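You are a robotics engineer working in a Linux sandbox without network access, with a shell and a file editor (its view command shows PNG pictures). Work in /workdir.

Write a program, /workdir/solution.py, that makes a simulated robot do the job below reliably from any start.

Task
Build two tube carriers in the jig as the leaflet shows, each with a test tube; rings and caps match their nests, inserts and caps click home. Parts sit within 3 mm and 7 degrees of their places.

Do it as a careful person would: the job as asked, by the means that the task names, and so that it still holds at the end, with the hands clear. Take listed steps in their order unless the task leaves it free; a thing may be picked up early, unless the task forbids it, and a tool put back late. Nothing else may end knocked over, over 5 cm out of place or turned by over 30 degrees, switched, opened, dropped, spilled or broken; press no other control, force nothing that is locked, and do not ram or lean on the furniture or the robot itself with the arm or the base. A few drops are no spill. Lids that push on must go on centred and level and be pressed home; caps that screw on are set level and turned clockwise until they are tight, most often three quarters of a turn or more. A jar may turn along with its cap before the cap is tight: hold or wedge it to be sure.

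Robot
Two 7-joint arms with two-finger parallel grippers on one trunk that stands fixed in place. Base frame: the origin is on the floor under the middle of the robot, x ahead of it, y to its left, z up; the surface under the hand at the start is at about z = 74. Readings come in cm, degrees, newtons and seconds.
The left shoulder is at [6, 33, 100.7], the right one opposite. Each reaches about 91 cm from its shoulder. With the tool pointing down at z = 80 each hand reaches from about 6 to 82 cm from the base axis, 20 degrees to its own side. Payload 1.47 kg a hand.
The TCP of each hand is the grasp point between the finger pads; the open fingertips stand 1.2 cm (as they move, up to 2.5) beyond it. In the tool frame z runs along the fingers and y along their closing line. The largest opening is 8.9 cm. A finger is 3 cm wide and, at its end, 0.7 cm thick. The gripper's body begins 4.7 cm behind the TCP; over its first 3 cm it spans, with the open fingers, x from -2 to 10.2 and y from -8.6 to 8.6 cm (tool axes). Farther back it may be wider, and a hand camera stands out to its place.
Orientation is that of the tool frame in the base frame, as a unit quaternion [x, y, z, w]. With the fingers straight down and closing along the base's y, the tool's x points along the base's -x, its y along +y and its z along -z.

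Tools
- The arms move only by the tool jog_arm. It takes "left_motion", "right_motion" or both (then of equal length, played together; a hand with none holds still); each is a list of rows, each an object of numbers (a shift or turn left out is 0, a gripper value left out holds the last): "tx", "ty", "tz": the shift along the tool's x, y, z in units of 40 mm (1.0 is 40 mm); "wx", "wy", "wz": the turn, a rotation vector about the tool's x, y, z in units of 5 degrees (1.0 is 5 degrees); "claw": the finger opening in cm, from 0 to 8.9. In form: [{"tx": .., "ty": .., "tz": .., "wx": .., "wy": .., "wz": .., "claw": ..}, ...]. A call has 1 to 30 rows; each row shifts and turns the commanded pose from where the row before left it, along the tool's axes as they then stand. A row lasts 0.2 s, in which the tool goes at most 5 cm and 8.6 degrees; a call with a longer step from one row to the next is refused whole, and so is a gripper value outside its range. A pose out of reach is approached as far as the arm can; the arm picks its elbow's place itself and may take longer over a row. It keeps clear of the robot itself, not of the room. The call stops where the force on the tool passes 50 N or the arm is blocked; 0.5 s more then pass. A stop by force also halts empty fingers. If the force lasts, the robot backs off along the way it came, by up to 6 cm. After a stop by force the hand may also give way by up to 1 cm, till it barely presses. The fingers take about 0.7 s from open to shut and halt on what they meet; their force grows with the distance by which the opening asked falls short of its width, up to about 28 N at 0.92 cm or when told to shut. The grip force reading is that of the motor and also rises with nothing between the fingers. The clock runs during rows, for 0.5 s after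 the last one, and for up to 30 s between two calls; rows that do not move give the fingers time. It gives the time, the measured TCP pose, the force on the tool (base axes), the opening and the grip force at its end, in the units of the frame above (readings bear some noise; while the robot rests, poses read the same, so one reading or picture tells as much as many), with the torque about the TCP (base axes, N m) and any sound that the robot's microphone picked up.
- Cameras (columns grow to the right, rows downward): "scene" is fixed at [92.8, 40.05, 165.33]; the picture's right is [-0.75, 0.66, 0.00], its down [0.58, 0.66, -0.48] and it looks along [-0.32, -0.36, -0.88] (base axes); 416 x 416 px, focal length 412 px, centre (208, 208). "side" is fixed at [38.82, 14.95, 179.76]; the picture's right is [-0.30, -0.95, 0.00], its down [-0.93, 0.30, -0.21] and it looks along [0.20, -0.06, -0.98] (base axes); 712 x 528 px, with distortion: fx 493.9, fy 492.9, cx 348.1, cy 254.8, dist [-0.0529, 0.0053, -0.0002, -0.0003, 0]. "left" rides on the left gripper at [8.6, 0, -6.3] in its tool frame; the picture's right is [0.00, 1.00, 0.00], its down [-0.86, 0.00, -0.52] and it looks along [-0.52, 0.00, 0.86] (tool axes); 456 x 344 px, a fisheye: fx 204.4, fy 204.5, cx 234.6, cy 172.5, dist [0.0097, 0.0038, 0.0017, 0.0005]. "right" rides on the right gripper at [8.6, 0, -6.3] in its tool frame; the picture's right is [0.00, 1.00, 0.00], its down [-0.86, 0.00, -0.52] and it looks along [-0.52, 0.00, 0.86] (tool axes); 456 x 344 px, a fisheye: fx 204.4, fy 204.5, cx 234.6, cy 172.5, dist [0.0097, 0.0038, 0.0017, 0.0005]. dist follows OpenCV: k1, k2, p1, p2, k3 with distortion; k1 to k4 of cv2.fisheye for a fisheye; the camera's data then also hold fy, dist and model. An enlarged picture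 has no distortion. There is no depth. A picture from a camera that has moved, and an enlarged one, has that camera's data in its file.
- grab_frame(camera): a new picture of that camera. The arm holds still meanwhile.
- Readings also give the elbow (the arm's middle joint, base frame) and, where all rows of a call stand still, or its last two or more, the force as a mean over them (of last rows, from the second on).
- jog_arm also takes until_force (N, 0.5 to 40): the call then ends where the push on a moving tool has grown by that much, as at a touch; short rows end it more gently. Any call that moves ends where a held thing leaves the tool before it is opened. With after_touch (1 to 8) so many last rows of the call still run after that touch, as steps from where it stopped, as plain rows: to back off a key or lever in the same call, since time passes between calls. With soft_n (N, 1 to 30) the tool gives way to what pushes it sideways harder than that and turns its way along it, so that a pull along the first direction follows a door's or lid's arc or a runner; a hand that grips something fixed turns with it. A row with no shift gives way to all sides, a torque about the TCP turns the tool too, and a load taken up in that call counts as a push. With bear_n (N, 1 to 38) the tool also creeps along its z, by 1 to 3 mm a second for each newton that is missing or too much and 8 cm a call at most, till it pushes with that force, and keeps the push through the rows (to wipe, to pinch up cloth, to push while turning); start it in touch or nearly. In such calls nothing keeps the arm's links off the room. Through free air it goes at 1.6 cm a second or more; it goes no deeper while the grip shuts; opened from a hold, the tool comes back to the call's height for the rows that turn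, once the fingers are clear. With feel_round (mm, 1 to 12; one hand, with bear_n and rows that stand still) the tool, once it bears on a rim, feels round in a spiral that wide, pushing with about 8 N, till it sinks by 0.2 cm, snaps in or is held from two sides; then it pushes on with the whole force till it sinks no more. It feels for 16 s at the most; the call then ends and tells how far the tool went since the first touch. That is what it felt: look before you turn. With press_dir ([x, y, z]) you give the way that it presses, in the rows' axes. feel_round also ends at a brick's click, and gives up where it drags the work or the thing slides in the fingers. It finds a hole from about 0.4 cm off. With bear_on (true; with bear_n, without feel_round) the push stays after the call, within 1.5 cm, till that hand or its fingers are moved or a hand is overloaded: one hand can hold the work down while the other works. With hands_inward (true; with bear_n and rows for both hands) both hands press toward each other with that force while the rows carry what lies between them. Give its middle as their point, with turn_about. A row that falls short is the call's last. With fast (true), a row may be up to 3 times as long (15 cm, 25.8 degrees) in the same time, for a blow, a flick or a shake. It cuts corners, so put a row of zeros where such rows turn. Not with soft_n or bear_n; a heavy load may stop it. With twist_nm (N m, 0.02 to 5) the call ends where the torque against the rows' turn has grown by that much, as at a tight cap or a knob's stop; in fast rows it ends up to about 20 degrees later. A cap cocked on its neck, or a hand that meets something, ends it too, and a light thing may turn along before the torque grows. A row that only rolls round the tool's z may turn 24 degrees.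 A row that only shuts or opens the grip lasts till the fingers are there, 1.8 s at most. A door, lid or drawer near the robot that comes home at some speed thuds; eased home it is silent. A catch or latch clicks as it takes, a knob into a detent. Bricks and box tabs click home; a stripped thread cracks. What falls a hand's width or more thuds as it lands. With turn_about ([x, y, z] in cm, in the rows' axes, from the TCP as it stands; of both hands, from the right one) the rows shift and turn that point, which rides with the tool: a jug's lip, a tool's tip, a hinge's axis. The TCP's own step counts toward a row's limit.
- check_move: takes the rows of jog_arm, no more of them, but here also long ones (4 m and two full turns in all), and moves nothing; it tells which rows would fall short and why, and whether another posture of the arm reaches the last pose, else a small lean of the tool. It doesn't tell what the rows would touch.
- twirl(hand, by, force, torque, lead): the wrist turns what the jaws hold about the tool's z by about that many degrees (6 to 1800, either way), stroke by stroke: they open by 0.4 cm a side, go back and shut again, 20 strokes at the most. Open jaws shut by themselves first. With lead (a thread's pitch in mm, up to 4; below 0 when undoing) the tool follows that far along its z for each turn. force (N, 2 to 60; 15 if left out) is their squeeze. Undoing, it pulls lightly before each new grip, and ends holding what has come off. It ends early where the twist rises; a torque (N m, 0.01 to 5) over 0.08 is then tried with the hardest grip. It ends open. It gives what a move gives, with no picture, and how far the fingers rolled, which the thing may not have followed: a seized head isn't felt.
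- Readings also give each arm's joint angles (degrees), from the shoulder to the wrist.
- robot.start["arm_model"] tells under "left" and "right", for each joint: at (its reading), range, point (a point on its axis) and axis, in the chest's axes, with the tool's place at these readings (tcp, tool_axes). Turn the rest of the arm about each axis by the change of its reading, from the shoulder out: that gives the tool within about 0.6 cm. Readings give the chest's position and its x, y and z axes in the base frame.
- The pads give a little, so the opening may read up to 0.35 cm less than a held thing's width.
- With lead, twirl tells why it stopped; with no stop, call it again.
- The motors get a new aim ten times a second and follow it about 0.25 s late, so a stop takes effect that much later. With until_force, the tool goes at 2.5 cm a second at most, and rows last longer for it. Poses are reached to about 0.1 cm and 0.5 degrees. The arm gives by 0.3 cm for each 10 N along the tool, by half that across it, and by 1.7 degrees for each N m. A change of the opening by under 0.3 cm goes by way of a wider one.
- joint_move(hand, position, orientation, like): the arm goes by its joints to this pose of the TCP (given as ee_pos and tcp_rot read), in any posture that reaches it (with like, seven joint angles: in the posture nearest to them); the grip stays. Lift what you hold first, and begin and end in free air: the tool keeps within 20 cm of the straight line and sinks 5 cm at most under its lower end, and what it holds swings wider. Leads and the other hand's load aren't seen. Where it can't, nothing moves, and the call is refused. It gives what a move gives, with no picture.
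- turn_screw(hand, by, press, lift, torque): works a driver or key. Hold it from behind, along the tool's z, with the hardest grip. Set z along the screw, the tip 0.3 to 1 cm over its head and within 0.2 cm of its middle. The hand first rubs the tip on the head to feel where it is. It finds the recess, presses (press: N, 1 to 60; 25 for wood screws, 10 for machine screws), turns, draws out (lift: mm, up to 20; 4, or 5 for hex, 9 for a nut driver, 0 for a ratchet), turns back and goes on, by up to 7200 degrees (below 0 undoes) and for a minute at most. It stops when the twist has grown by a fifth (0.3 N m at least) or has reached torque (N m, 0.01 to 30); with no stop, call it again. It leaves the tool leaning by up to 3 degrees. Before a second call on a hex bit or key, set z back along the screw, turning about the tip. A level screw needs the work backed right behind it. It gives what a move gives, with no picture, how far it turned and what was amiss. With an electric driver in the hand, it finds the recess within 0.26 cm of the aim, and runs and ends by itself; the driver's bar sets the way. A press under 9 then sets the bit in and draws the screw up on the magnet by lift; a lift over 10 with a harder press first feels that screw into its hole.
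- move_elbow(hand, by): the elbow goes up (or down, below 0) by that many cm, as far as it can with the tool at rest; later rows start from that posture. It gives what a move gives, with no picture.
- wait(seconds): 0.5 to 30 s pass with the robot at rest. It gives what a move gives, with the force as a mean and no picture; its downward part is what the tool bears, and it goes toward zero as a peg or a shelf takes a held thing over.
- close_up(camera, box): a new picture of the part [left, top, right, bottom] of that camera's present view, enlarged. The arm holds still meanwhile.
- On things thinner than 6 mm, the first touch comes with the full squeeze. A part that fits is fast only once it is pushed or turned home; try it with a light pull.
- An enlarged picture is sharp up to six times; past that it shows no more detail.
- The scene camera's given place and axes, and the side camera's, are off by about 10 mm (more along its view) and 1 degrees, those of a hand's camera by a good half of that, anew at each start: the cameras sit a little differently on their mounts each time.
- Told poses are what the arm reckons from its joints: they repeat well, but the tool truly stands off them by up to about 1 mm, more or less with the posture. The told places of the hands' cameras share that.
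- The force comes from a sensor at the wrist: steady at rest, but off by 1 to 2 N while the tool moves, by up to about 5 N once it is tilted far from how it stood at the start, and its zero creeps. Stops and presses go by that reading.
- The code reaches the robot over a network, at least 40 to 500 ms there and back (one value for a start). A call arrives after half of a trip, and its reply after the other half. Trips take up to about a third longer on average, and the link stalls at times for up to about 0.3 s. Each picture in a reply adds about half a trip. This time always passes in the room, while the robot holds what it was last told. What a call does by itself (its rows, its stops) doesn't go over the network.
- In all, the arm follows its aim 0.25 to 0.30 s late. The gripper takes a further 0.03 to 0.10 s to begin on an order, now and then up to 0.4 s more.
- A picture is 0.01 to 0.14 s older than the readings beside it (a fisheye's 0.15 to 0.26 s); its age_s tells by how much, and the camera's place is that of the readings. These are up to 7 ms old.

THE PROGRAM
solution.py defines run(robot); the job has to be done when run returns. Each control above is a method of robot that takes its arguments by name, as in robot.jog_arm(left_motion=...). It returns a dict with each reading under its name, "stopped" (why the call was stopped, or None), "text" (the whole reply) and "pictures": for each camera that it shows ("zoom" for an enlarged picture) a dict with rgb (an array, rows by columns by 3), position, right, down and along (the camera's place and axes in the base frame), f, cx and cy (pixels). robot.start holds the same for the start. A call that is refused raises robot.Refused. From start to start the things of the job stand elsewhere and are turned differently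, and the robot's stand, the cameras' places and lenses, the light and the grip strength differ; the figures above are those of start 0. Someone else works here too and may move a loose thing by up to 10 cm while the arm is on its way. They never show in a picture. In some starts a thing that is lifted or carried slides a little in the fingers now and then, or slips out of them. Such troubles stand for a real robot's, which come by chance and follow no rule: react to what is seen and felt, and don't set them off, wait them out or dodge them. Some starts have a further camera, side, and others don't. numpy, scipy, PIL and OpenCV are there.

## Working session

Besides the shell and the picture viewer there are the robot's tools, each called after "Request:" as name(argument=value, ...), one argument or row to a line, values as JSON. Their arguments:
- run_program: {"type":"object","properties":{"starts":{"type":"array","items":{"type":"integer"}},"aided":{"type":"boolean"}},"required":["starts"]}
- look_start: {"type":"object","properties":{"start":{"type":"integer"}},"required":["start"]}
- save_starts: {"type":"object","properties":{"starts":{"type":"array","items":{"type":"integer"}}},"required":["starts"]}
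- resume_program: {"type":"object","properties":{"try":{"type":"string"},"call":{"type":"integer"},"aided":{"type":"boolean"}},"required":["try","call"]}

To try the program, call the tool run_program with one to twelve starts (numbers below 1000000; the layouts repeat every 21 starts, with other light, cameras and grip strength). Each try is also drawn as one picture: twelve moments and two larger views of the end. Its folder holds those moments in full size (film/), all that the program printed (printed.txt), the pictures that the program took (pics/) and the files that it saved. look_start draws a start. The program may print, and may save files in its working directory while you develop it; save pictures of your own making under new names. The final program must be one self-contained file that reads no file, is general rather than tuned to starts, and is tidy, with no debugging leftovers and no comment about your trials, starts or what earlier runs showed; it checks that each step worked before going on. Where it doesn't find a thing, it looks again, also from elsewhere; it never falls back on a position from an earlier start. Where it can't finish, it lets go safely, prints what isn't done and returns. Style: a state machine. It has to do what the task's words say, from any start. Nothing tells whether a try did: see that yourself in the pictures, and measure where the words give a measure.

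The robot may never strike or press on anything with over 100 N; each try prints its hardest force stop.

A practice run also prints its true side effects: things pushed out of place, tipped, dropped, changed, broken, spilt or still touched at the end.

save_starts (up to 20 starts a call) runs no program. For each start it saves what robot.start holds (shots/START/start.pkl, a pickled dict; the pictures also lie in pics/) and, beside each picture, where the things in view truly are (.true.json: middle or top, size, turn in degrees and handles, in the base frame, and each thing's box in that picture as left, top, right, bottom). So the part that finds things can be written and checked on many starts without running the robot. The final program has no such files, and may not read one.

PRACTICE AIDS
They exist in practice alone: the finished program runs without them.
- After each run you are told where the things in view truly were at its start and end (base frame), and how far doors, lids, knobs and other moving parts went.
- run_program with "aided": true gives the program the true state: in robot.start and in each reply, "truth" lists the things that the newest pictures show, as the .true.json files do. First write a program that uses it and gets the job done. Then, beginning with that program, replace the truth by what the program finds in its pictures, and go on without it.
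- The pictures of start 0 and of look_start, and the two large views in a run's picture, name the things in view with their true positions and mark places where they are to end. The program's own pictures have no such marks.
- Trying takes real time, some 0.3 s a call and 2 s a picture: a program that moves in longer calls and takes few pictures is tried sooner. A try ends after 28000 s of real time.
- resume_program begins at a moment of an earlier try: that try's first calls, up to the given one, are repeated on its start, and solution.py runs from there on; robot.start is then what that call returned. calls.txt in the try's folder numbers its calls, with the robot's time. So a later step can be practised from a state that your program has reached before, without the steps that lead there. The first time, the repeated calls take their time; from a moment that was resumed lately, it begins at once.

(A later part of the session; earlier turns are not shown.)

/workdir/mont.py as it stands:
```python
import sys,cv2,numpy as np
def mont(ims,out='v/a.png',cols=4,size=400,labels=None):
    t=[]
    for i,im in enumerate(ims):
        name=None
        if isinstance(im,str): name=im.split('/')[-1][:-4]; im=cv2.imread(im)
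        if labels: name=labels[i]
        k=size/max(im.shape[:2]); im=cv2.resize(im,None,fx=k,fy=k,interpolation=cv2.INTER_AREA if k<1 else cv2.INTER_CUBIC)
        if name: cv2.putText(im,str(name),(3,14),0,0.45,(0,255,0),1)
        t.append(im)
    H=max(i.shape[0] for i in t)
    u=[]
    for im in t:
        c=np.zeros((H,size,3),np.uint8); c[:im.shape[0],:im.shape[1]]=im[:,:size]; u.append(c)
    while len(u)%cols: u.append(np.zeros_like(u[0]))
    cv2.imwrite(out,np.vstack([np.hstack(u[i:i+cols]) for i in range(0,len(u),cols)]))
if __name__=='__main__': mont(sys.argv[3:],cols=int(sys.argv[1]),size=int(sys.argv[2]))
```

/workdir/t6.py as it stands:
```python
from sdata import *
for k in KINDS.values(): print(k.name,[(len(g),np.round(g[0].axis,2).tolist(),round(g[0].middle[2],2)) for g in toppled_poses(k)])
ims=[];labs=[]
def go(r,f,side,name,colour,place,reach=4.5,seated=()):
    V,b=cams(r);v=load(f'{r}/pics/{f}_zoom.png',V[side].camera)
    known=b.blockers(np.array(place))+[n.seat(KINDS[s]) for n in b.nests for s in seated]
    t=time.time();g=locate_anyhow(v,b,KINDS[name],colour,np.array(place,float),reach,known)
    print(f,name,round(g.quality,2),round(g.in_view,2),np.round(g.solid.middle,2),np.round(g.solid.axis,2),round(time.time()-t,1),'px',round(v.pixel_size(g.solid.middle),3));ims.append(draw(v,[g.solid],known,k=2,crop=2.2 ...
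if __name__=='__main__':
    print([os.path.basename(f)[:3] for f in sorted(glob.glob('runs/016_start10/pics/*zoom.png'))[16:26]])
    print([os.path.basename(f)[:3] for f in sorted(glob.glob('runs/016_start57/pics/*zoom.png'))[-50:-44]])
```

```bash
cd /workdir; cat src/60_plan.py tail.py plantest.py ed.py lg.py
```

```text
# ---------------------------------------------------------------- planning

TWISTS = np.arange(-140, 141, 10)
TILTS = (0, -8, 8, -16, 16, -24, 24, -32, 32, -42, -52, -60)
CORNERS = np.array(list(itertools.product((0, 1), repeat=3)))


def boxes_for(closed, opening, held=None):
    """The hand's boxes, with the fingers swept from one opening to the other, and a box round what it holds."""
    boxes = np.concatenate([hand_boxes(opening), finger_boxes(closed)[[0, 4]]])
    if held is not None:
        boxes = np.concatenate([boxes, [[held.skin().min(0), held.skin().max(0)]]])
    return boxes


def box_corners(pose, boxes):
    return pose.point + boxes[:, CORNERS, np.arange(3)].reshape(-1, 3) @ pose.axes.T


def lowest(pose, boxes):
    return box_corners(pose, boxes)[:, 2].min()


def clearance(pose, boxes, obstacles, limits=None):
    """The least distance, up to 3 cm, from the boxes to the obstacles and to the walls round the table."""
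    corners = box_corners(pose, boxes)
    points = obstacles[((obstacles > corners.min(0) - 3) & (obstacles < corners.max(0) + 3)).all(1)]
    points = ((points - pose.point) @ pose.axes)[:, None]
    gaps = np.maximum(np.maximum(boxes[:, 0] - points, points - boxes[:, 1]), 0)
    gap = np.sqrt((gaps ** 2).sum(2).min(initial=9.0))
    if limits is None:
        return gap
    return min(gap, (limits[1] - corners[:, :2]).min(), corners[:, 1].min() - limits[0][1])


def crowding(gap):
    """The cost of passing something this closely."""
    return np.inf if gap < 0.12 else 6 * max(1 - gap, 0) ** 2 + 0.3 * max(2 - gap, 0)


def path(hand, bench, goal, boxes, headroom, but=()):
    """Poses up, across and down to the goal, crossing as low as the obstacles and the headroom allow."""
    start, obstacles = hand.pose, bench.obstacles(*but)
    for height in np.arange(min(start.point[2], goal.point[2]), TABLE + 36, 1.0):
        up, over = (pose.moved(max(height - pose.point[2], 0) * UP) for pose in (start, goal))
        first, last = hand.drawn_in(up, start, goal), hand.drawn_in(over, start, goal)
        across = hand.route(first, last)
        steps = (pose for a, b in zip([first, *across], across) for pose in [a, *straight(a, b, 2.0)])
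        if all(lowest(pose, boxes) > TABLE + headroom and clearance(pose, boxes, obstacles) > 1.2 for pose in steps):
            break
    rise = straight(start, up, 3.0) + [up] if up.point[2] > start.point[2] else []
    sink = [over] + straight(over, goal, 3.0) if over.point[2] > goal.point[2] else []
    return [hand.drawn_in(pose, start, goal) for pose in rise + across + sink]


def viewpoint(hand, bench, target, twist, tilt, distance):
    """A pose, clear above everything, whose camera looks at the target about as asked."""
    eye, axes = hand.lens_mount
    boxes, obstacles = hand_boxes(8.9), bench.obstacles()
    for farther, lean in sorted(itertools.product(range(0, 16, 2), range(-24, 48, 8)), key=lambda c: 3 * c[0] + abs(c[1])):
        pose = Pose(target, hand.bearing(target) + 180 + twist * (1 - abs(lean) / 60), np.clip(tilt - lean, -50, 0))
        pose = pose.moved(-pose.axes @ (eye + (distance + farther) * axes[:, 2]))
        if hand.reaches(pose) and lowest(pose, boxes) > TABLE + 9.3 and clearance(pose, boxes, obstacles, bench.limits) > 2:
            return pose
    return None


def grip_pose(point, depth, heading, tilt, width, aside=0.0, lean=0.0):
    """The pose whose pads reach `depth` past the point, with the point amid the pads' stretch at its height.

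    Depth and height count along a line that leans toward the heading by `lean`.
    """
    back, _, down = tool_axes(heading, -lean).T
    slant, way = np.radians(max(abs(tilt + lean), 0.01)), 1 if tilt + lean >= 0 else -1
    ahead = (min(depth / np.tan(slant), 2 * PAD * np.cos(slant)) - min(depth * np.tan(slant), 3)) / 2
    corner = point + depth * down + (way * ahead + aside) * back
    return Pose(corner - tool_axes(heading, tilt) @ [way * PAD, 0, tip_depth(width)], heading, tilt)


@dataclass
class Pinch:
    """A way for the pads to meet a part. One that is not `square` only serves to move the part as it lies."""

    cost: float
    point: np.ndarray
    depth: float
    width: float
    heading: float
    lean: float = 0.0
    square: bool = True
    tilts: tuple = TILTS
    spares: tuple = ((1.5, 0), (0.8, 0.7), (0.55, 2.5))      # how much wider the fingers come, and the cost of that


def pinches(hand, bench, part):
    kind, solid, shape = part.kind, part.solid, part.kind.shape
    if abs(solid.axis[2]) < 0.7:
        point, along, floor = solid.at(kind.side_grip), heading_of(solid.axis), bench.floor(solid.middle)
        for turn in (0, 180):
            yield Pinch(0, point, min(point[2] - floor - 0.12, 1.0), shape.width_at(kind.side_grip), along + turn)
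            yield Pinch(6, solid.middle, 0.55, shape.width_at(shape.height / 2), along + turn, square=False)
            if abs(solid.axis[2]) < 0.3:
                yield Pinch(2, solid.middle, 0.45, shape.height, along + turn + 90, square=False)
        return
    up = solid.axis * np.sign(solid.axis[2])
    top = solid.middle + up * shape.height / 2
    if solid.axis[2] > 0:
        below, depth, width = shape.height - kind.grip, kind.depth, kind.width
    else:
        below, depth, width = 0.5, 0.45, shape.width_at(0.7)
    for heading in hand.bearing(top) + 180 + TWISTS:
        lean, askew = np.degrees([np.arctan2(up @ level(heading), up[2]), abs(np.arcsin(up @ level(heading + 90)))])
        if askew < 20:
            yield Pinch(askew / 4, top - below * up, depth, width, heading, lean)
            for cost, hold in ((2.5, 0.8), (5, 0.42)):
                if hold < below + depth - 0.2:
                    yield Pinch(askew / 4 + cost, top - hold / 2 * up, hold / 2, width, heading, lean)
        for side in (90, -90) if kind.wall and up[2] > 0.99 else ():
            point = top - 0.17 * UP + (shape.radius - kind.wall / 2 + 0.05) * level(heading + side)
            yield Pinch(1, point, 0.17, kind.wall, heading, square=False, tilts=(-42,), spares=((0.5, 0),))


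def grasps(hand, bench, part):
    """(cost, pose, pinch) for the ways in which the hand might take the part, not yet checked for room."""
    for pinch in pinches(hand, bench, part):
        for tilt in pinch.tilts:
            asides = {0: (0, -0.7, 0.7, -1.1, 1.1), TILTS[-1]: (0, 0.8 * pinch.depth)}.get(tilt, (0,))
            for aside in asides if abs(tilt + pinch.lean) < 65 else ():
                pose = grip_pose(pinch.point, pinch.depth, pinch.heading, tilt, pinch.width, aside, pinch.lean)
                if hand.reaches(pose, 0.1):
                    strain = 6 * max(1 - hand.slack(pose), 0) + (hand.twist(pose) / 110) ** 2
                    yield pinch.cost + abs(tilt + pinch.lean) / 10 + 2 * abs(aside) ** 3 + strain, pose, pinch


def upright_tilt(kind, held):
    """The tool's tilt at which the held part stands upright."""
    tilt = np.degrees(np.arctan2(-held.axis[0], -held.axis[2]))
    return wrap(tilt + 180) if kind.symmetric and abs(tilt + 15) > 90 else tilt


def put_pose(held, place, heading, tilt):
    """The pose that has the held solid's middle over the place and its lowest point at the place's height."""
    solid = out_of_tool(held, np.zeros(3), tool_axes(heading, tilt))
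    return Pose(place - [*solid.middle[:2], solid.skin()[:, 2].min()], heading, tilt)


def best_put(hand, bench, part, held, width, place, tilt, nest=None, avoid=()):
    """(cost, pose) for the best way to put the held part at the place with this tilt."""
    best = np.inf, None
    if not -64 < tilt < 36:
        return best
    stack = [nest, *nest.parts.values()] if nest else []
    others, boxes = bench.obstacles(part, *stack), boxes_for(width, min(width + RELEASE, 8.9))
    under = np.vstack([thing.solid.skin() for thing in stack] or [np.zeros((1, 3))])
    first = put_pose(held, place, 0, tilt)
    if lowest(first, boxes) < bench.floor(place) + 0.08 or clearance(first, boxes, under) < 0.03:
        return best
    for twist in sorted(TWISTS, key=abs):
        pose = put_pose(held, place, hand.bearing(place) + 180 + twist, tilt)
        cost = (twist / 110) ** 2 + sum(2.0 for heading in avoid if abs(wrap(pose.heading - heading)) < 40)
        if cost < best[0] and hand.reaches(pose) and hand.reaches(pose.moved(5 * UP)):
            eye = pose.point + pose.axes @ hand.lens_mount[0] + 2 * UP
            sight = circle(2.0, 1.0, 1.0) + place
            cost += crowding(clearance(pose, boxes, others, bench.limits) - 0.3)
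            cost += 4 * sum(solid.hides(sight, eye).mean() for solid in bench.blockers(place, part, *stack))
            best = min(best, (cost, pose), key=lambda option: option[0])
    return best


def hover_pose(hand, bench, held, put, guide, lift):
    """A pose near the put pose and above it, from where the camera sees the guide past the held part."""
    boxes, obstacles, best = boxes_for(hand.opening, hand.opening, held), bench.obstacles(), (np.inf, put.moved(lift * UP))
    ahead, left = level(put.heading), level(put.heading + 90)
    for higher, forward, aside in itertools.product((0, 1.5, 3), np.arange(0, 4.1, 0.5), (0, -1.5, 1.5, -3, 3)):
        way = higher * UP + forward * ahead + aside * left
        pose, cost = put.moved(lift * UP + way), 0.05 * np.linalg.norm(way * [1, 1, 1.5]) + 0.03 * abs(aside)
        if cost < best[0] and hand.reaches(pose):
            eye = pose.point + pose.axes @ hand.lens_mount[0]
            points, _, weights = guide.edges(eye, 0.3)
            hidden = out_of_tool(held, pose.point, pose.axes).hides(points, eye)
            for low, high in finger_boxes(hand.opening):
                hidden |= Block(pose.point, pose.axes, low, high).hides(points, eye)
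            cost += weights @ hidden / weights.sum()
            if cost < best[0] and clearance(pose, boxes, obstacles, bench.limits) > 0.7:
                best = cost, pose
    return best[1]


def free_place(hands, bench, near, *but):
    """A bare spot on the table, near the solid, that both hands reach and that leaves room for a hand."""
    obstacles = bench.obstacles(*but)[::5]
    places = [np.array([x, y, TABLE]) for x in range(38, 62, 2) for y in range(-24, 25, 2)]
    places = [place for place in places if bench.floor(place) == TABLE]

    def cost(place):
        room = np.hypot(*(obstacles - place)[:, :2].T).min()
        far = max(apart(place, hand.shoulder) for hand in hands)
        return 10 * max(9 - room, 0) + 3 * max(far - 64, 0) + 0.1 * apart(place, near.middle)

    return min(places, key=cost)


@dataclass
class Plan:
    """One trip of a part: to its nest, or to a spot on the table from where it can be taken in a better way."""

    cost: float
    hand: Hand
    part: Part
    grasp: Pose
    width: float
    opening: float
    place: np.ndarray
    put: Pose
    to_nest: bool


def destinations(part, nest, spot, pose, pinch):
    """(cost, place, tool's tilt) for where a part taken in this way may go, and be better off there."""
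    kind, moves = part.kind, apart(part.solid.middle, spot) > 6 or nest is None or not pinch.square
    tilt = upright_tilt(kind, into_tool(part.solid, pose.point, pose.axes))
    if pinch.square:
        if nest:
            yield 0, nest.seat(kind).base, tilt
        for cost, lean in ((8, 0), (12, kind.tipping), (12, -kind.tipping), (20, 90), (20, -90)):
            if moves or abs(lean) < abs(wrap(pose.tilt - tilt)) - 25:
                yield cost, spot, wrap(tilt + lean)
    if moves:
        yield 10 + angle_between(part.solid.axis, UP) / 9, spot, pose.tilt


def plan_trip(hands, bench, part, nest=None, tried=(), margin=0.0):
    """The cheapest trip for the part, or None. Grasps like the `tried` poses, or with less room than `margin`, cost more."""
    obstacles, floor = bench.obstacles(part), bench.floor(part.solid.middle)
    obstacles = obstacles[np.linalg.norm(obstacles - part.solid.middle, axis=1) < 38]
    spot = free_place(hands, bench, part.solid, *[part] * (nest is not None))
    options = [(cost + sum(1.5 for old in tried if abs(wrap(pose.heading - old.heading)) < 35), hand, pose, pinch)
               for hand in hands for cost, pose, pinch in grasps(hand, bench, part)]
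    best, bound, puts = None, np.inf, {}
    for cost, hand, pose, pinch in sorted(options, key=lambda option: option[0]):
        ends = [end for end in destinations(part, nest, spot, pose, pinch) if cost + end[0] < bound and -64 < end[2] < 36]
        if not ends or lowest(pose, hand_boxes(pinch.width)) < floor + 0.05:
            continue
        room, opening = np.inf, None
        for spare, extra in pinch.spares:
            if extra < min(room, bound - cost):
                wide = min(pinch.width + spare, 8.9)
                gap = clearance(pose, boxes_for(pinch.width, wide), obstacles, bench.limits)
                room, opening = min((room, opening or 0), (crowding(gap) + extra + 25 * (gap < margin), wide))
        held = into_tool(part.solid, pose.point, pose.axes)
        for extra, place, tilt in ends:
            if cost + room + extra < bound:
                key = (hand.side, round(tilt), extra, pinch.width, *np.round(held.middle * 5), round(held.axis[0], 1))
                if key not in puts:
                    puts[key] = best_put(hand, bench, part, held, pinch.width, place, tilt, None if extra else nest)
                if cost + room + extra + puts[key][0] < bound:
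                    bound = cost + room + extra + puts[key][0]
                    best = Plan(bound, hand, part, pose, pinch.width, opening, place, puts[key][1], not extra)
        if cost >= bound:
            break
    return best




# ---- dev logging
import pickle, time, re
_LOG=open('log.txt','w');_B=[None];_N=[0];_FITS=[]
def _log(*a): _LOG.write(' '.join(str(x) for x in a)+'\n');_LOG.flush()
def _r(v,n=2): return str(np.round(np.asarray(v,float),n).tolist()).replace(' ','')
def _wrap_state(name):
    f=getattr(Builder,name)
    def g(self):
        _B[0]=self;_FITS.clear();t0=time.process_time();r=f(self);x=''
        if name=='choose' and r is State.INSPECT:
            p=self.plan;x=f'{p.part} {self.nest.colour} {p.hand.side} cost {p.cost:.1f} at {_r(p.part.solid.base,1)} ax {_r(p.part.solid.axis,1)} tw {p.hand.twist(p.grasp):.0f} tilt {p.grasp.tilt} op {p.opening-p.width:.1f} put tw {p.hand.twist(p.put):.0f} tilt {p.put.tilt:.0f} nest {p.to_nest}'
        if name=='calibrate': x=' '.join(_r(h.camera.mount[:3])+_r(np.degrees(h.camera.mount[3:])) for h in self.hands)+' '.join(_r(n.solid.base) for n in self.bench.nests)
        if name=='search': x=f'missing {dict(self.missing())} holders {len(self.bench.holders)}'
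        if name in('inspect','align','check','review') and _FITS:
            x=' | '.join(f'q{f_.quality:.2f} v{f_.in_view:.1f} d{_r((f_.solid.base-s.base)@frame_about(UP,level(self.hand.pose.heading)))} a{angle_between(f_.solid.axis,s.axis):.1f}' for v,s,f_ in _FITS[:8])
            v=_FITS[0][0];im=((v.rgb[:,:,::-1]/255.)**.8*255).astype(np.uint8).copy()
            for v_,s,f_ in _FITS[:4]:
                if v_ is v:
                    for q in v.project(outline(v,f_.solid,(),6)[0]): cv2.circle(im,tuple(int(c) for c in np.round(q*16)),12,(0,255,0),-1,cv2.LINE_AA,4)
            _N[0]+=1;cv2.imwrite(f'o{_N[0]:03d}_{name}_{self.kind.name[:4]}.jpg',im);x=f'o{_N[0]:03d} '+x
        _log(f'{name.upper()}>{r.name} t{self.link.readings["t"]:.0f} cpu{time.process_time()-t0:.0f} j3 {self.hand.read("joint angles")[2]:.0f}',x,self.trouble or '')
        return r
    setattr(Builder,name,g)
for _s in State:
    if _s is not State.DONE:_wrap_state(_s.name.lower())
_depth=[0]
def _wrap_fit(name):
    f=globals()[name]
    def g(view,solid,*a,**k):
        _depth[0]+=1
        try:r=f(view,solid,*a,**k)
        finally:_depth[0]-=1
        if not _depth[0]:_FITS.append((view,a[0] if name=='locate_held' else solid,r))
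        return r
    globals()[name]=g
def _wrap_quiet(name):
    f=globals()[name]
    def g(*a,**k):
        _depth[0]+=1
        try:r=f(*a,**k)
        finally:_depth[0]-=1
        if not _depth[0] and _B[0].calibrated and len(_B[0].attempts):_log('   search',a[4] if len(a)>4 else '',[(round(float(x.quality),2),_r(x.solid.middle,1),_r(x.solid.axis,1)) for x in r[:3]])
        return r
    globals()[name]=g
_wrap_fit('locate');_wrap_fit('locate_held');_wrap_fit('refine');_wrap_quiet('search')
_play=Link.play
def _p(self,motions,**lim):
    ok=_play(self,motions,**lim);r=self.readings;b=_B[0]
    extra={k:v for k,v in r.items() if k not in('pictures','text','t') and not k.startswith(('left','right','chest','stopped','stops so'))}
    txt=[l[:170] for l in r['text'].split('\n') if not re.match('left_|right_|chest|t:|stopped in row|stops so|heard',l) and 'joints allow' not in l]
    if txt: extra['txt']=txt
    if lim or not ok or extra or (len(motions)==1 and 'claw' in list(motions.values())[0][0] and len(list(motions.values())[0])==1):
        h=b.hand;x=''
        if b.held is not None and b.plan.to_nest:
            x='rel '+_r((b.underside()-b.nest.seat(b.kind).base)@frame_about(UP,level(h.pose.heading)))
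        elif b.plan: x='err '+_r(h.point-b.plan.grasp.point)
        _log('    ',{k:v for k,v in lim.items() if k!='press_dir'},x,'F',_r(np.array(h.read('contact_force'))@frame_about(UP,level(h.pose.heading)),1),'w',h.opening,re.sub(r'stopped in row (\d+) \(\w+ hand\): the force on the tool changed by as much as was asked.*',r'TOUCH\1',str(r['stopped'] or ''))[:150],extra or '')
    return ok
Link.play=_p

_tp=Hand.take_posture
def _t(self,pose,j):
    j0=self.joints;_tp(self,pose,j);_log('     posture',self.side,_r(j0,0),_r(j,0),_r(self.joints,0))
Hand.take_posture=_t
from sdata import *
import sys
class Rb:
    def __init__(s,st): s.start=st
def setup(n):
    st=pickle.load(open(f'shots/{n}/start.pkl','rb'));link=Link(Rb(st));H=[Hand(link,'left'),Hand(link,'right')]
    for h in H: h.route.__func__
    return H
def bench_of(r):
    fn=r+'/bench.pkl'
    if not os.path.exists(fn):
        V,b=cams(r);pickle.dump(([(n.colour,n.solid.base) for n in b.nests],[h.base for h in b.holders],[(t.origin,t.axes,t.low,t.high) for t in b.trays+[b.leaflet]],b.limits),open(fn,'wb'))
    N,Ho,Bl,lim=pickle.load(open(fn,'rb'));b=Bench();b.nests=[Nest(c,Solid(NEST,p)) for c,p in N];b.holders=[Solid(HOLDER,p) for p in Ho]
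    b.trays=[Block(*x) for x in Bl[:-1]];b.leaflet=Block(*Bl[-1]);b.limits=lim
    for n,p,t in parts(r):
        s=Solid(KINDS[n].shape,p)
        if t>10: s=toppled_poses(KINDS[n])[-1][0];s=s.moved(np.array([*p[:2],74])-s.middle*[1,1,0])
        b.loose.append(Part(KINDS[n],'x',s))
    return b
def chain(H,b,part,nest):
    out=[]
    for _ in range(5):
        t=time.time();p=plan_trip(H,b,part,nest)
        if not p: return out+['NONE %.0fs'%(time.time()-t)],False
        out.append(f'{p.hand.side[0]} c{p.cost:.0f} tw{p.hand.twist(p.grasp):.0f} t{p.grasp.tilt}>{p.put.tilt:.0f} w{p.width:.1f}+{p.opening-p.width:.1f} {time.time()-t:.0f}s')
        if p.to_nest: return out,True
        s=out_of_tool(into_tool(part.solid,p.grasp.point,p.grasp.axes),p.put.point,p.put.axes)
        lean=angle_between(s.axis,UP)
        if part.kind.symmetric and lean>90: lean=180-lean
        if lean<part.kind.tipping+3: s=centred(s.shape,s.middle,UP).resting_on(74)
        part.solid=s
    return out+['LOOP'],False
RS=[r for r in sorted(glob.glob('runs/015_*')+glob.glob('runs/016_*'))]
if __name__=='__main__':
    H=setup(0)
    for r in RS[int(sys.argv[1])::2]:
        b=bench_of(r);t0=time.time()
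        for k in KINDS.values():
            for nest in b.nests:
                part=[p for p in b.loose if p.kind is k][0];at=np.round(part.solid.middle,1);o,ok=chain(H,b,part,nest)
                if not ok or len(o)>1 or float(o[0].split()[1][1:])>5.5: print(r[-7:],k.name,at,o,flush=True)
                b.loose.remove(part);part.solid=nest.seat(k);nest.parts[k.name]=part
        print(r[-7:],'time',round(time.time()-t0))
def sub(f,a,b,n=1):
    s=open(f).read(); assert a in s,(f,a); open(f,'w').write(s.replace(a,b,n))
def cut(f,a,b,new=''):
    s=open(f).read(); i=s.index(a); j=s.index(b,i) if b else len(s); open(f,'w').write(s[:i]+new+s[j:])
HEAD,SH,P,V,H,BE,S,L,B=['src/'+x+'.py' for x in '10_head 20_shape 25_parts 30_view 40_hand 50_bench 55_search 60_plan 70_builder'.split()];T='tail.py'
import sys,re
# compact anomaly view of a run log
for d in sys.argv[1:]:
    print('==',d);L=open(d+'/log.txt').read().replace('np.float64','').split('\n');blk=[];odd=False
    def flush():
        global blk,odd
        if odd:
            for l in blk: print(re.sub(r' cpu\d j3 \S+| ax \[-?0.0,-?0.0,1.0\]| nest True|stopped in row \d+ \(\w+ hand\): ','',l)[:W])
        blk=[];odd=False
    W=210;OK=('SURVEY>CALIBRATE','CALIBRATE>SEARCH','SEARCH>CHOOSE','CHOOSE>INSPECT','INSPECT>GRASP','GRASP>CARRY','CARRY>ALIGN','ALIGN>SEAT','SEAT>CHECK','CHECK>CHOOSE','CHOOSE>REVIEW','REVIEW>CHOOSE','CHOOSE>FINISH','FINISH>DONE');fr=po=0
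    for l in L:
        if l.startswith('CHOOSE>'): flush()
        if l[:1].isupper() and not l.startswith(OK): odd=True
        if re.search('txt|pop|thud|limit|blocked|left the',l) and 'feel_round' not in l: odd=True
        fr+='feel_round' in l;po+='posture' in l
        if l.startswith(('GRASP>CARRY','CARRY>ALIGN','SEAT>CHECK','   search','     posture')) or (' err [' in l and not re.search('txt|heard|TOUCH|stopped',l)): continue
        blk.append(l)
    flush();print('feel',fr,'postures',po,'|',[l[:60] for l in L if l][-1])
```

```bash
cd /workdir; python3 - <<'E'
import glob,re,collections,numpy as np
Q=collections.defaultdict(list)
for d in sorted(glob.glob('runs/016_*')):
    kind=None
    for l in open(d+'/log.txt'):
        if l.startswith('CHOOSE>INSPECT'): kind=l.split()[6]
        m=re.match(r'(INSPECT|CHECK|ALIGN)>(\w+).*? q([\d.]+)',l)
        if m: Q[m[1],kind].append(float(m[3]))
for k in sorted(Q): print(k,len(Q[k]),np.percentile(Q[k],[0,5,15,50,100]).round(2))
E
cat t7.py; cat sdata.py; cat dev.py | head -40; cat truth.py
```

```text
('ALIGN', 'ballast') 21 [0.69 0.78 0.83 0.87 0.91]
('ALIGN', 'body') 20 [0.49 0.77 0.83 0.86 0.91]
('ALIGN', 'cap') 18 [0.8  0.84 0.9  0.92 1.  ]
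('ALIGN', 'foot') 88 [0.49 0.51 0.57 0.78 0.89]
('ALIGN', 'insert') 20 [0.75 0.82 0.86 0.9  0.94]
('ALIGN', 'marker') 22 [0.43 0.48 0.78 0.81 0.87]
('ALIGN', 'tube') 18 [0.66 0.73 0.75 0.78 0.83]
('CHECK', 'ballast') 21 [0.76 0.76 0.77 0.82 0.88]
('CHECK', 'body') 20 [0.71 0.73 0.77 0.83 0.86]
('CHECK', 'cap') 15 [0.72 0.78 0.82 0.89 0.94]
('CHECK', 'foot') 23 [0.37 0.74 0.78 0.83 0.89]
('CHECK', 'insert') 19 [0.79 0.8  0.83 0.86 0.94]
('CHECK', 'marker') 21 [0.67 0.69 0.73 0.81 0.86]
('CHECK', 'tube') 18 [0.6  0.71 0.76 0.79 0.84]
('INSPECT', 'ballast') 21 [0.68 0.69 0.7  0.73 0.82]
('INSPECT', 'body') 21 [0.07 0.53 0.62 0.72 0.86]
('INSPECT', 'cap') 15 [0.76 0.78 0.83 0.88 0.9 ]
('INSPECT', 'foot') 40 [0.   0.47 0.54 0.62 0.78]
('INSPECT', 'insert') 22 [0.01 0.52 0.58 0.72 0.82]
('INSPECT', 'marker') 22 [0.6  0.66 0.67 0.74 0.78]
('INSPECT', 'tube') 18 [0.62 0.63 0.65 0.67 0.76]
from t6 import *
A,B_='runs/016_start10','runs/016_start57'
S4=('foot','body','marker ring')
go(A,'056',0,'foot','white',(62.7,-4,75.7))
go(A,'058',0,'foot','white',(62.7,-4,75.7))
go(A,'061',0,'foot','white',(62.7,-4,75.7))
go(A,'064',0,'foot','white',(62.7,-4,75.7))
go(A,'064',0,'ballast ring','steel',(62.7,-7,75.7))
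go(A,'064',0,'tube','white',(62.7,-7,75.7))
go(A,'064',0,'marker ring','yellow',(62.7,-4,75.7))
go(A,'064',0,'body','white',(62.7,-7,75.7))
go(B_,'194',1,'insert','red',(54.5,-25,74.4))
go(B_,'190',1,'insert','red',(54.5,-25,74.4))
go(B_,'192',1,'cap','yellow',(62,-11,74))
go(B_,'194',1,'tube','white',(56,-28,74.4))
mont(ims,cols=6,size=260,labels=labs)
from dev import *
from truth import truth
NAME={'ballast ring':'ballast ring','carrier body':'body','carrier foot':'foot','carrier insert':'insert','empty test tube':'tube','marker ring':'marker ring','test tube cap':'cap'}
def load(f,cam=None,**k):
    p=json.load(open(f[:-4]+'.json'));p['rgb']=cv2.imread(f)[:,:,::-1];return View(p,cam or Camera(),**k)
RUNS=sorted(glob.glob('runs/007_*')+glob.glob('runs/008_*'))
def tiles(r):
    C=[Camera(),Camera()]
    V=[load(f,C[i%2]) for i,f in enumerate(sorted(glob.glob(r+'/pics/*zoom.png'))[:8])]
    for k in(0,1): C[k].table_colour=np.median(np.concatenate([v.rgb.reshape(-1,3) for v in V[k::2]]),0)
    return V
def parts(r): return [(NAME[t['name']],np.array([*t['centre'][:2],max(t['foot_top_z'][0],74)]),t['tilt']) for t in truth(int(r.split('start')[1])) if t['name'] in NAME]
RUNS2=sorted(glob.glob('runs/009_*'))
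def calibrated(r):
    V=tiles(r);C,N=pickle.load(open(r+'/cal.pkl','rb'))
    for i,v in enumerate(V): v.camera.mount=C[i%2][0];v.correct(v.camera.mount)
    b=Bench();b.nests=[Nest(c,Solid(NEST,p)) for c,p in N];b.chart(V);return V,b
import re
def cams(r):
    l=[x for x in open(r+'/log.txt') if x.startswith('CALIBRATE>SEARCH')][0];a=[np.array(eval(x)) for x in re.findall(r'\[[^\]]*\]',l)]
    V=tiles(r);C=[V[0].camera,V[1].camera]
    for k in(0,1): C[k].mount=np.r_[a[2*k],np.radians(a[2*k+1])]
    for v in V: v.correct(v.camera.mount)
    b=Bench();b.nests=[Nest(c,Solid(NEST,p)) for c,p in zip(('yellow','blue'),a[4:])];b.chart(V);b.holders=find_holders(V,b)
    return V,b
import glob,pickle,json,os,time
exec(''.join(open(f).read() for f in sorted(glob.glob('/workdir/src/*.py'))))
from mont import mont
def draw(view,solids,blockers=(),k=2,crop=None,gamma=0.7):
    im=((view.rgb[:,:,::-1]/255.)**gamma*255).astype(np.uint8); im=cv2.resize(im,None,fx=k,fy=k,interpolation=cv2.INTER_CUBIC)
    al=[]
    for s in solids:
        p,n,w,_=outline(view,s,[b for b in blockers if b is not s],7/k*2)
        for q,ww in zip((view.project(p)+.5)*k-.5,w):
            cv2.circle(im,tuple(int(x) for x in np.round(q*16)),14,(0,255,0) if ww>.45 else (255,255,0),-1,cv2.LINE_AA,4); al.append(q)
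    if crop and al:
        al=np.array(al);c=(al.min(0)+al.max(0))/2;h=(al.max(0)-al.min(0)).max()/2*crop
        x0,y0=np.maximum(c-h,0).astype(int);x1,y1=(c+h).astype(int);im=im[y0:y1,x0:x1]
    return im
import json,glob,pickle,numpy as np
def truth(s):
    th={}
    for f in sorted(glob.glob(f'/workdir/shots/{s%21}/pics/*.true.json')):
        for t in json.load(open(f))['things']:
            th[(t['name'],tuple(t['centre']))]=t
    return [th[k] for k in sorted(th)]
```

```bash
cd /workdir; cat t6.py; time python3 t7.py
```

```text
from sdata import *
for k in KINDS.values(): print(k.name,[(len(g),np.round(g[0].axis,2).tolist(),round(g[0].middle[2],2)) for g in toppled_poses(k)])
ims=[];labs=[]
def go(r,f,side,name,colour,place,reach=4.5,seated=()):
    V,b=cams(r);v=load(f'{r}/pics/{f}_zoom.png',V[side].camera)
    known=b.blockers(np.array(place))+[n.seat(KINDS[s]) for n in b.nests for s in seated]
    t=time.time();g=locate_anyhow(v,b,KINDS[name],colour,np.array(place,float),reach,known)
    print(f,name,round(g.quality,2),round(g.in_view,2),np.round(g.solid.middle,2),np.round(g.solid.axis,2),round(time.time()-t,1),'px',round(v.pixel_size(g.solid.middle),3));ims.append(draw(v,[g.solid],known,k=2,crop=2.2));labs.append(f'{name} {g.quality:.2f}')
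if __name__=='__main__':
    print([os.path.basename(f)[:3] for f in sorted(glob.glob('runs/016_start10/pics/*zoom.png'))[16:26]])
    print([os.path.basename(f)[:3] for f in sorted(glob.glob('runs/016_start57/pics/*zoom.png'))[-50:-44]])
foot [(24, [0.5, 0.0, -0.87], np.float64(0.98)), (1, [0.0, 0.0, -1.0], np.float64(0.85)), (24, [1.0, 0.0, 0.0], np.float64(1.87))]
ballast ring [(12, [1.0, 0.0, 0.0], np.float64(1.24))]
body [(1, [0.0, 0.0, -1.0], np.float64(1.79)), (24, [1.0, 0.0, 0.0], np.float64(1.63))]
marker ring [(12, [1.0, 0.0, 0.0], np.float64(1.88))]
insert [(1, [0.0, 0.0, -1.0], np.float64(1.75)), (24, [0.99, 0.0, 0.16], np.float64(1.15))]
tube [(1, [0.0, 0.0, -1.0], np.float64(3.75)), (24, [1.0, 0.0, 0.0], np.float64(0.63))]
cap [(1, [0.0, 0.0, -1.0], np.float64(0.77)), (24, [1.0, 0.0, 0.0], np.float64(0.84))]
056 foot 0.63 0.9 [62.05 -3.99 77.05] [ 0.28 -0.07  0.96] 6.5 px 0.012
058 foot 0.74 1.0 [61.83 -3.86 76.63] [-0.17  0.09 -0.98] 5.1 px 0.066
061 foot 0.79 1.0 [61.86 -4.06 76.61] [-0.1  -0.13 -0.99] 5.3 px 0.066
064 foot 0.61 0.57 [61.86 -3.94 76.88] [-0.52  0.32 -0.79] 6.1 px 0.027
064 ballast ring 0.55 1.0 [66.61 -6.85 77.74] [ 0.97  0.01 -0.23] 5.6 px 0.024
064 tube 0.43 0.6 [64.3  -5.26 79.85] [-0.62  0.22  0.76] 5.2 px 0.023
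064 marker ring 0.42 0.99 [64.27 -5.28 79.48] [-0.6   0.42 -0.68] 19.1 px 0.023
064 body 0.38 1.0 [65.56 -3.85 79.05] [ 0.   -0.9  -0.43] 12.9 px 0.023
194 insert 0.79 1.0 [ 56.01 -26.7   75.57] [ 0.33 -0.93  0.14] 7.3 px 0.026
190 insert 0.88 1.0 [ 56.08 -26.79  75.55] [ 0.32 -0.93  0.15] 4.5 px 0.067
192 cap 0.72 1.0 [ 63.24 -12.18  75.  ] [-0.94 -0.04 -0.34] 3.4 px 0.066
194 tube 0.62 0.97 [ 57.35 -29.64  78.15] [0. 0. 1.] 6.3 px 0.022
real	2m25.682s
user	3m11.093s
sys	0m0.599s
```

View /workdir/v/a.png

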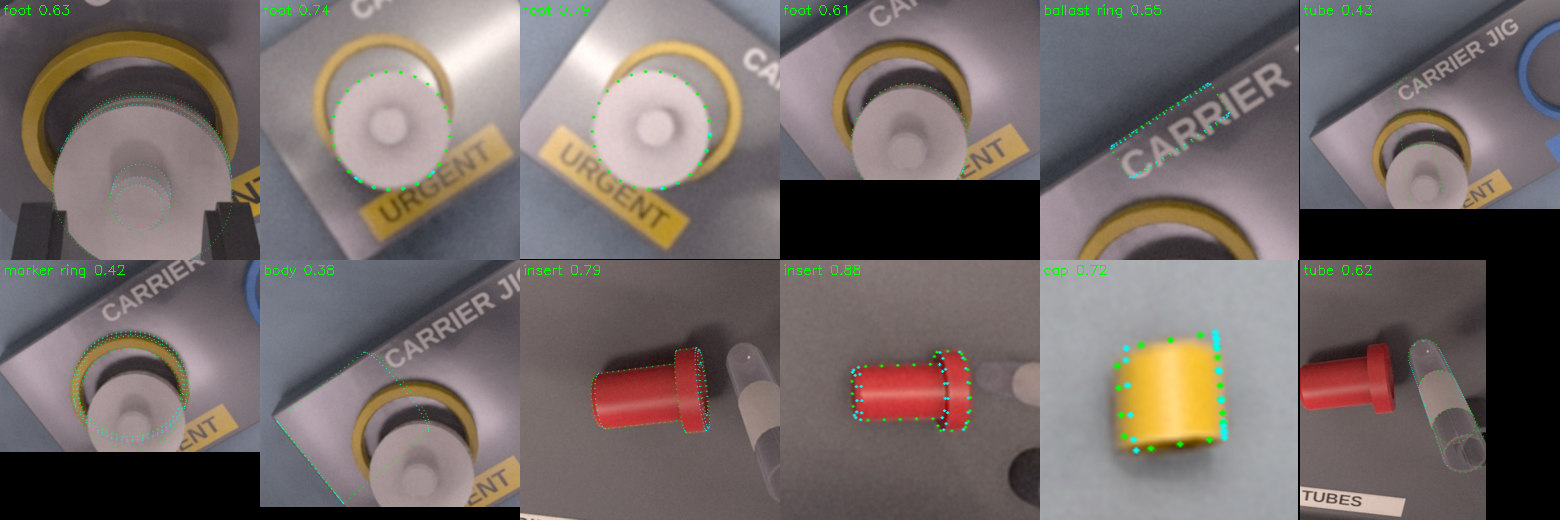

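```bash
cd /workdir; for d in runs/016_*; do echo $d $(stat -c %y $(ls -tr $d/pics/* | head -1) | cut -c12-19) $(stat -c %y $d/log.txt | cut -c12-19) $(ls $d/pics/*.png | wc -l) $(tail -1 $d/log.txt | cut -c1-40); done; grep -h -B3 -A3 "left the\|LOOK_ROUND>" runs/016_start{7,32,12,14,16,17,18,19,50,57,48}/log.txt | grep -v "search\|posture" | cut -c1-200 | head -70
```

```text
runs/016_start10 00:00:00 22:50:37 160 FINISH>DONE t2300 cpu0 j3 -22 the foot
runs/016_start12 00:00:00 22:08:37 70 FINISH>DONE t580 cpu0 j3 9
runs/016_start14 00:00:00 22:02:24 59 FINISH>DONE t449 cpu0 j3 -12 no hand ca
runs/016_start16 00:00:00 22:01:05 48 FINISH>DONE t338 cpu0 j3 12 no hand can
runs/016_start17 00:00:00 22:04:42 65 FINISH>DONE t543 cpu0 j3 -3
runs/016_start18 00:00:00 22:04:41 64 FINISH>DONE t521 cpu0 j3 21
runs/016_start19 00:00:00 22:07:40 72 FINISH>DONE t626 cpu0 j3 -8
runs/016_start32 00:00:00 22:05:24 64 FINISH>DONE t530 cpu0 j3 18
runs/016_start48 00:00:00 22:03:29 59 FINISH>DONE t456 cpu0 j3 -5 no hand can
runs/016_start50 00:00:00 22:04:19 64 FINISH>DONE t540 cpu0 j3 14
runs/016_start57 00:00:00 22:07:52 100 FINISH>DONE t608 cpu0 j3 -42 a part was
runs/016_start7 00:00:00 22:05:38 67 FINISH>DONE t539 cpu0 j3 0
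INSPECT>LOOK_ROUND t109 cpu2 j3 17 o001 q0.02 v1.0 d[-1.06,1.03,-0.0] a0.0 
LOOK_ROUND>SEARCH t123 cpu0 j3 6  
SEARCH>CHOOSE t123 cpu2 j3 6 missing {} holders 2 
CHOOSE>INSPECT t123 cpu1 j3 6 white foot yellow right cost 0.9 at [44.9,15.5,74.0] ax [0.0,0.0,1.0] tw 0 tilt 0 op 1.5 put tw 0 tilt -0 nest True 
--
     {'until_force': 6} err [-0.0,-0.01,-0.01] F [0.3,-0.3,0.3] w 2.69  
     {} err [-0.01,-0.02,-0.0] F [0.0,-0.3,0.7] w 1.19  
GRASP>CARRY t133 cpu0 j3 -1  
     {} rel [3.72,-27.12,1.92] F [0.3,3.8,0.2] w 0.0 stopped in row 12 (left hand): the held thing left the tool; the commanded pose is now the measured one 
     {} err [-4.65,-25.1,3.55] F [-0.1,-0.2,0.0] w 2.21  
CARRY>LOOK_ROUND t138 cpu0 j3 10  
LOOK_ROUND>SEARCH t142 cpu0 j3 42  
--
INSPECT>LOOK_ROUND t243 cpu2 j3 -1 o002 q0.00 v0.0 d[0.0,0.0,0.0] a0.0 
LOOK_ROUND>SEARCH t250 cpu0 j3 15  
SEARCH>CHOOSE t250 cpu1 j3 15 missing {} holders 2 
CHOOSE>INSPECT t250 cpu2 j3 15 white foot yellow left cost 0.9 at [45.2,33.5,74.0] ax [-0.0,0.0,1.0] tw -10 tilt 0 op 1.5 put tw -0 tilt 0 nest True 
--
INSPECT>LOOK_ROUND t243 cpu4 j3 -0 o013 q0.07 v1.0 d[0.26,0.43,-0.0] a0.0 
LOOK_ROUND>SEARCH t253 cpu0 j3 40  
SEARCH>CHOOSE t253 cpu5 j3 40 missing {} holders 2 
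CHOOSE>INSPECT t253 cpu1 j3 40 white body yellow left cost 0.0 at [36.1,12.6,74.0] ax [0.0,0.0,1.0] tw 0 tilt 0 op 1.5 put tw -0 tilt -0 nest True 
--
     {'until_force': 6} err [-0.04,0.01,-0.04] F [-0.2,-0.1,0.6] w 4.08  
     {} err [-0.04,0.0,-0.02] F [-0.1,0.3,0.8] w 2.67  
GRASP>CARRY t464 cpu0 j3 22  
     {} rel [6.61,4.74,4.72] F [-1.9,-0.9,-0.5] w 0.0 stopped in row 9 (left hand): the held thing left the tool; the commanded pose is now the measured one 
     {} err [5.64,0.0,8.04] F [-0.1,-0.1,0.4] w 3.6  
CARRY>LOOK_ROUND t470 cpu0 j3 22  
LOOK_ROUND>SEARCH t476 cpu0 j3 17  
SEARCH>CHOOSE t476 cpu1 j3 17 missing {} holders 2 
CHOOSE>INSPECT t476 cpu0 j3 17 red insert blue left cost 0.0 at [44.1,-6.0,74.0] ax [-0.0,0.0,1.0] tw 0 tilt 0 op 1.5 put tw 0 tilt 0 nest True 
--
     {'until_force': 6} err [-0.01,-0.06,-0.02] F [-0.3,0.0,0.3] w 2.68  
     {} err [-0.01,-0.05,-0.02] F [-0.3,-0.1,0.2] w 1.16  
GRASP>CARRY t147 cpu0 j3 -9  
     {} rel [3.87,-6.65,3.73] F [-0.3,3.0,0.2] w 0.0 stopped in row 13 (left hand): the held thing left the tool; the commanded pose is now the measured one 
     {} err [-9.72,-24.4,4.94] F [-0.4,0.0,0.1] w 2.2  
CARRY>LOOK_ROUND t152 cpu0 j3 2  
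LOOK_ROUND>SEARCH t157 cpu0 j3 16  
SEARCH>CHOOSE t157 cpu3 j3 16 missing {} holders 2 
CHOOSE>INSPECT t157 cpu1 j3 16 white foot blue left cost 1.3 at [48.0,0.6,74.0] ax [0.0,0.0,1.0] tw -50 tilt 0 op 1.5 put tw -0 tilt -0 nest True 
--
INSPECT>LOOK_ROUND t343 cpu3 j3 17 o026 q0.01 v1.0 d[0.2,-0.3,-0.0] a0.0 
LOOK_ROUND>SEARCH t357 cpu0 j3 -22  
```

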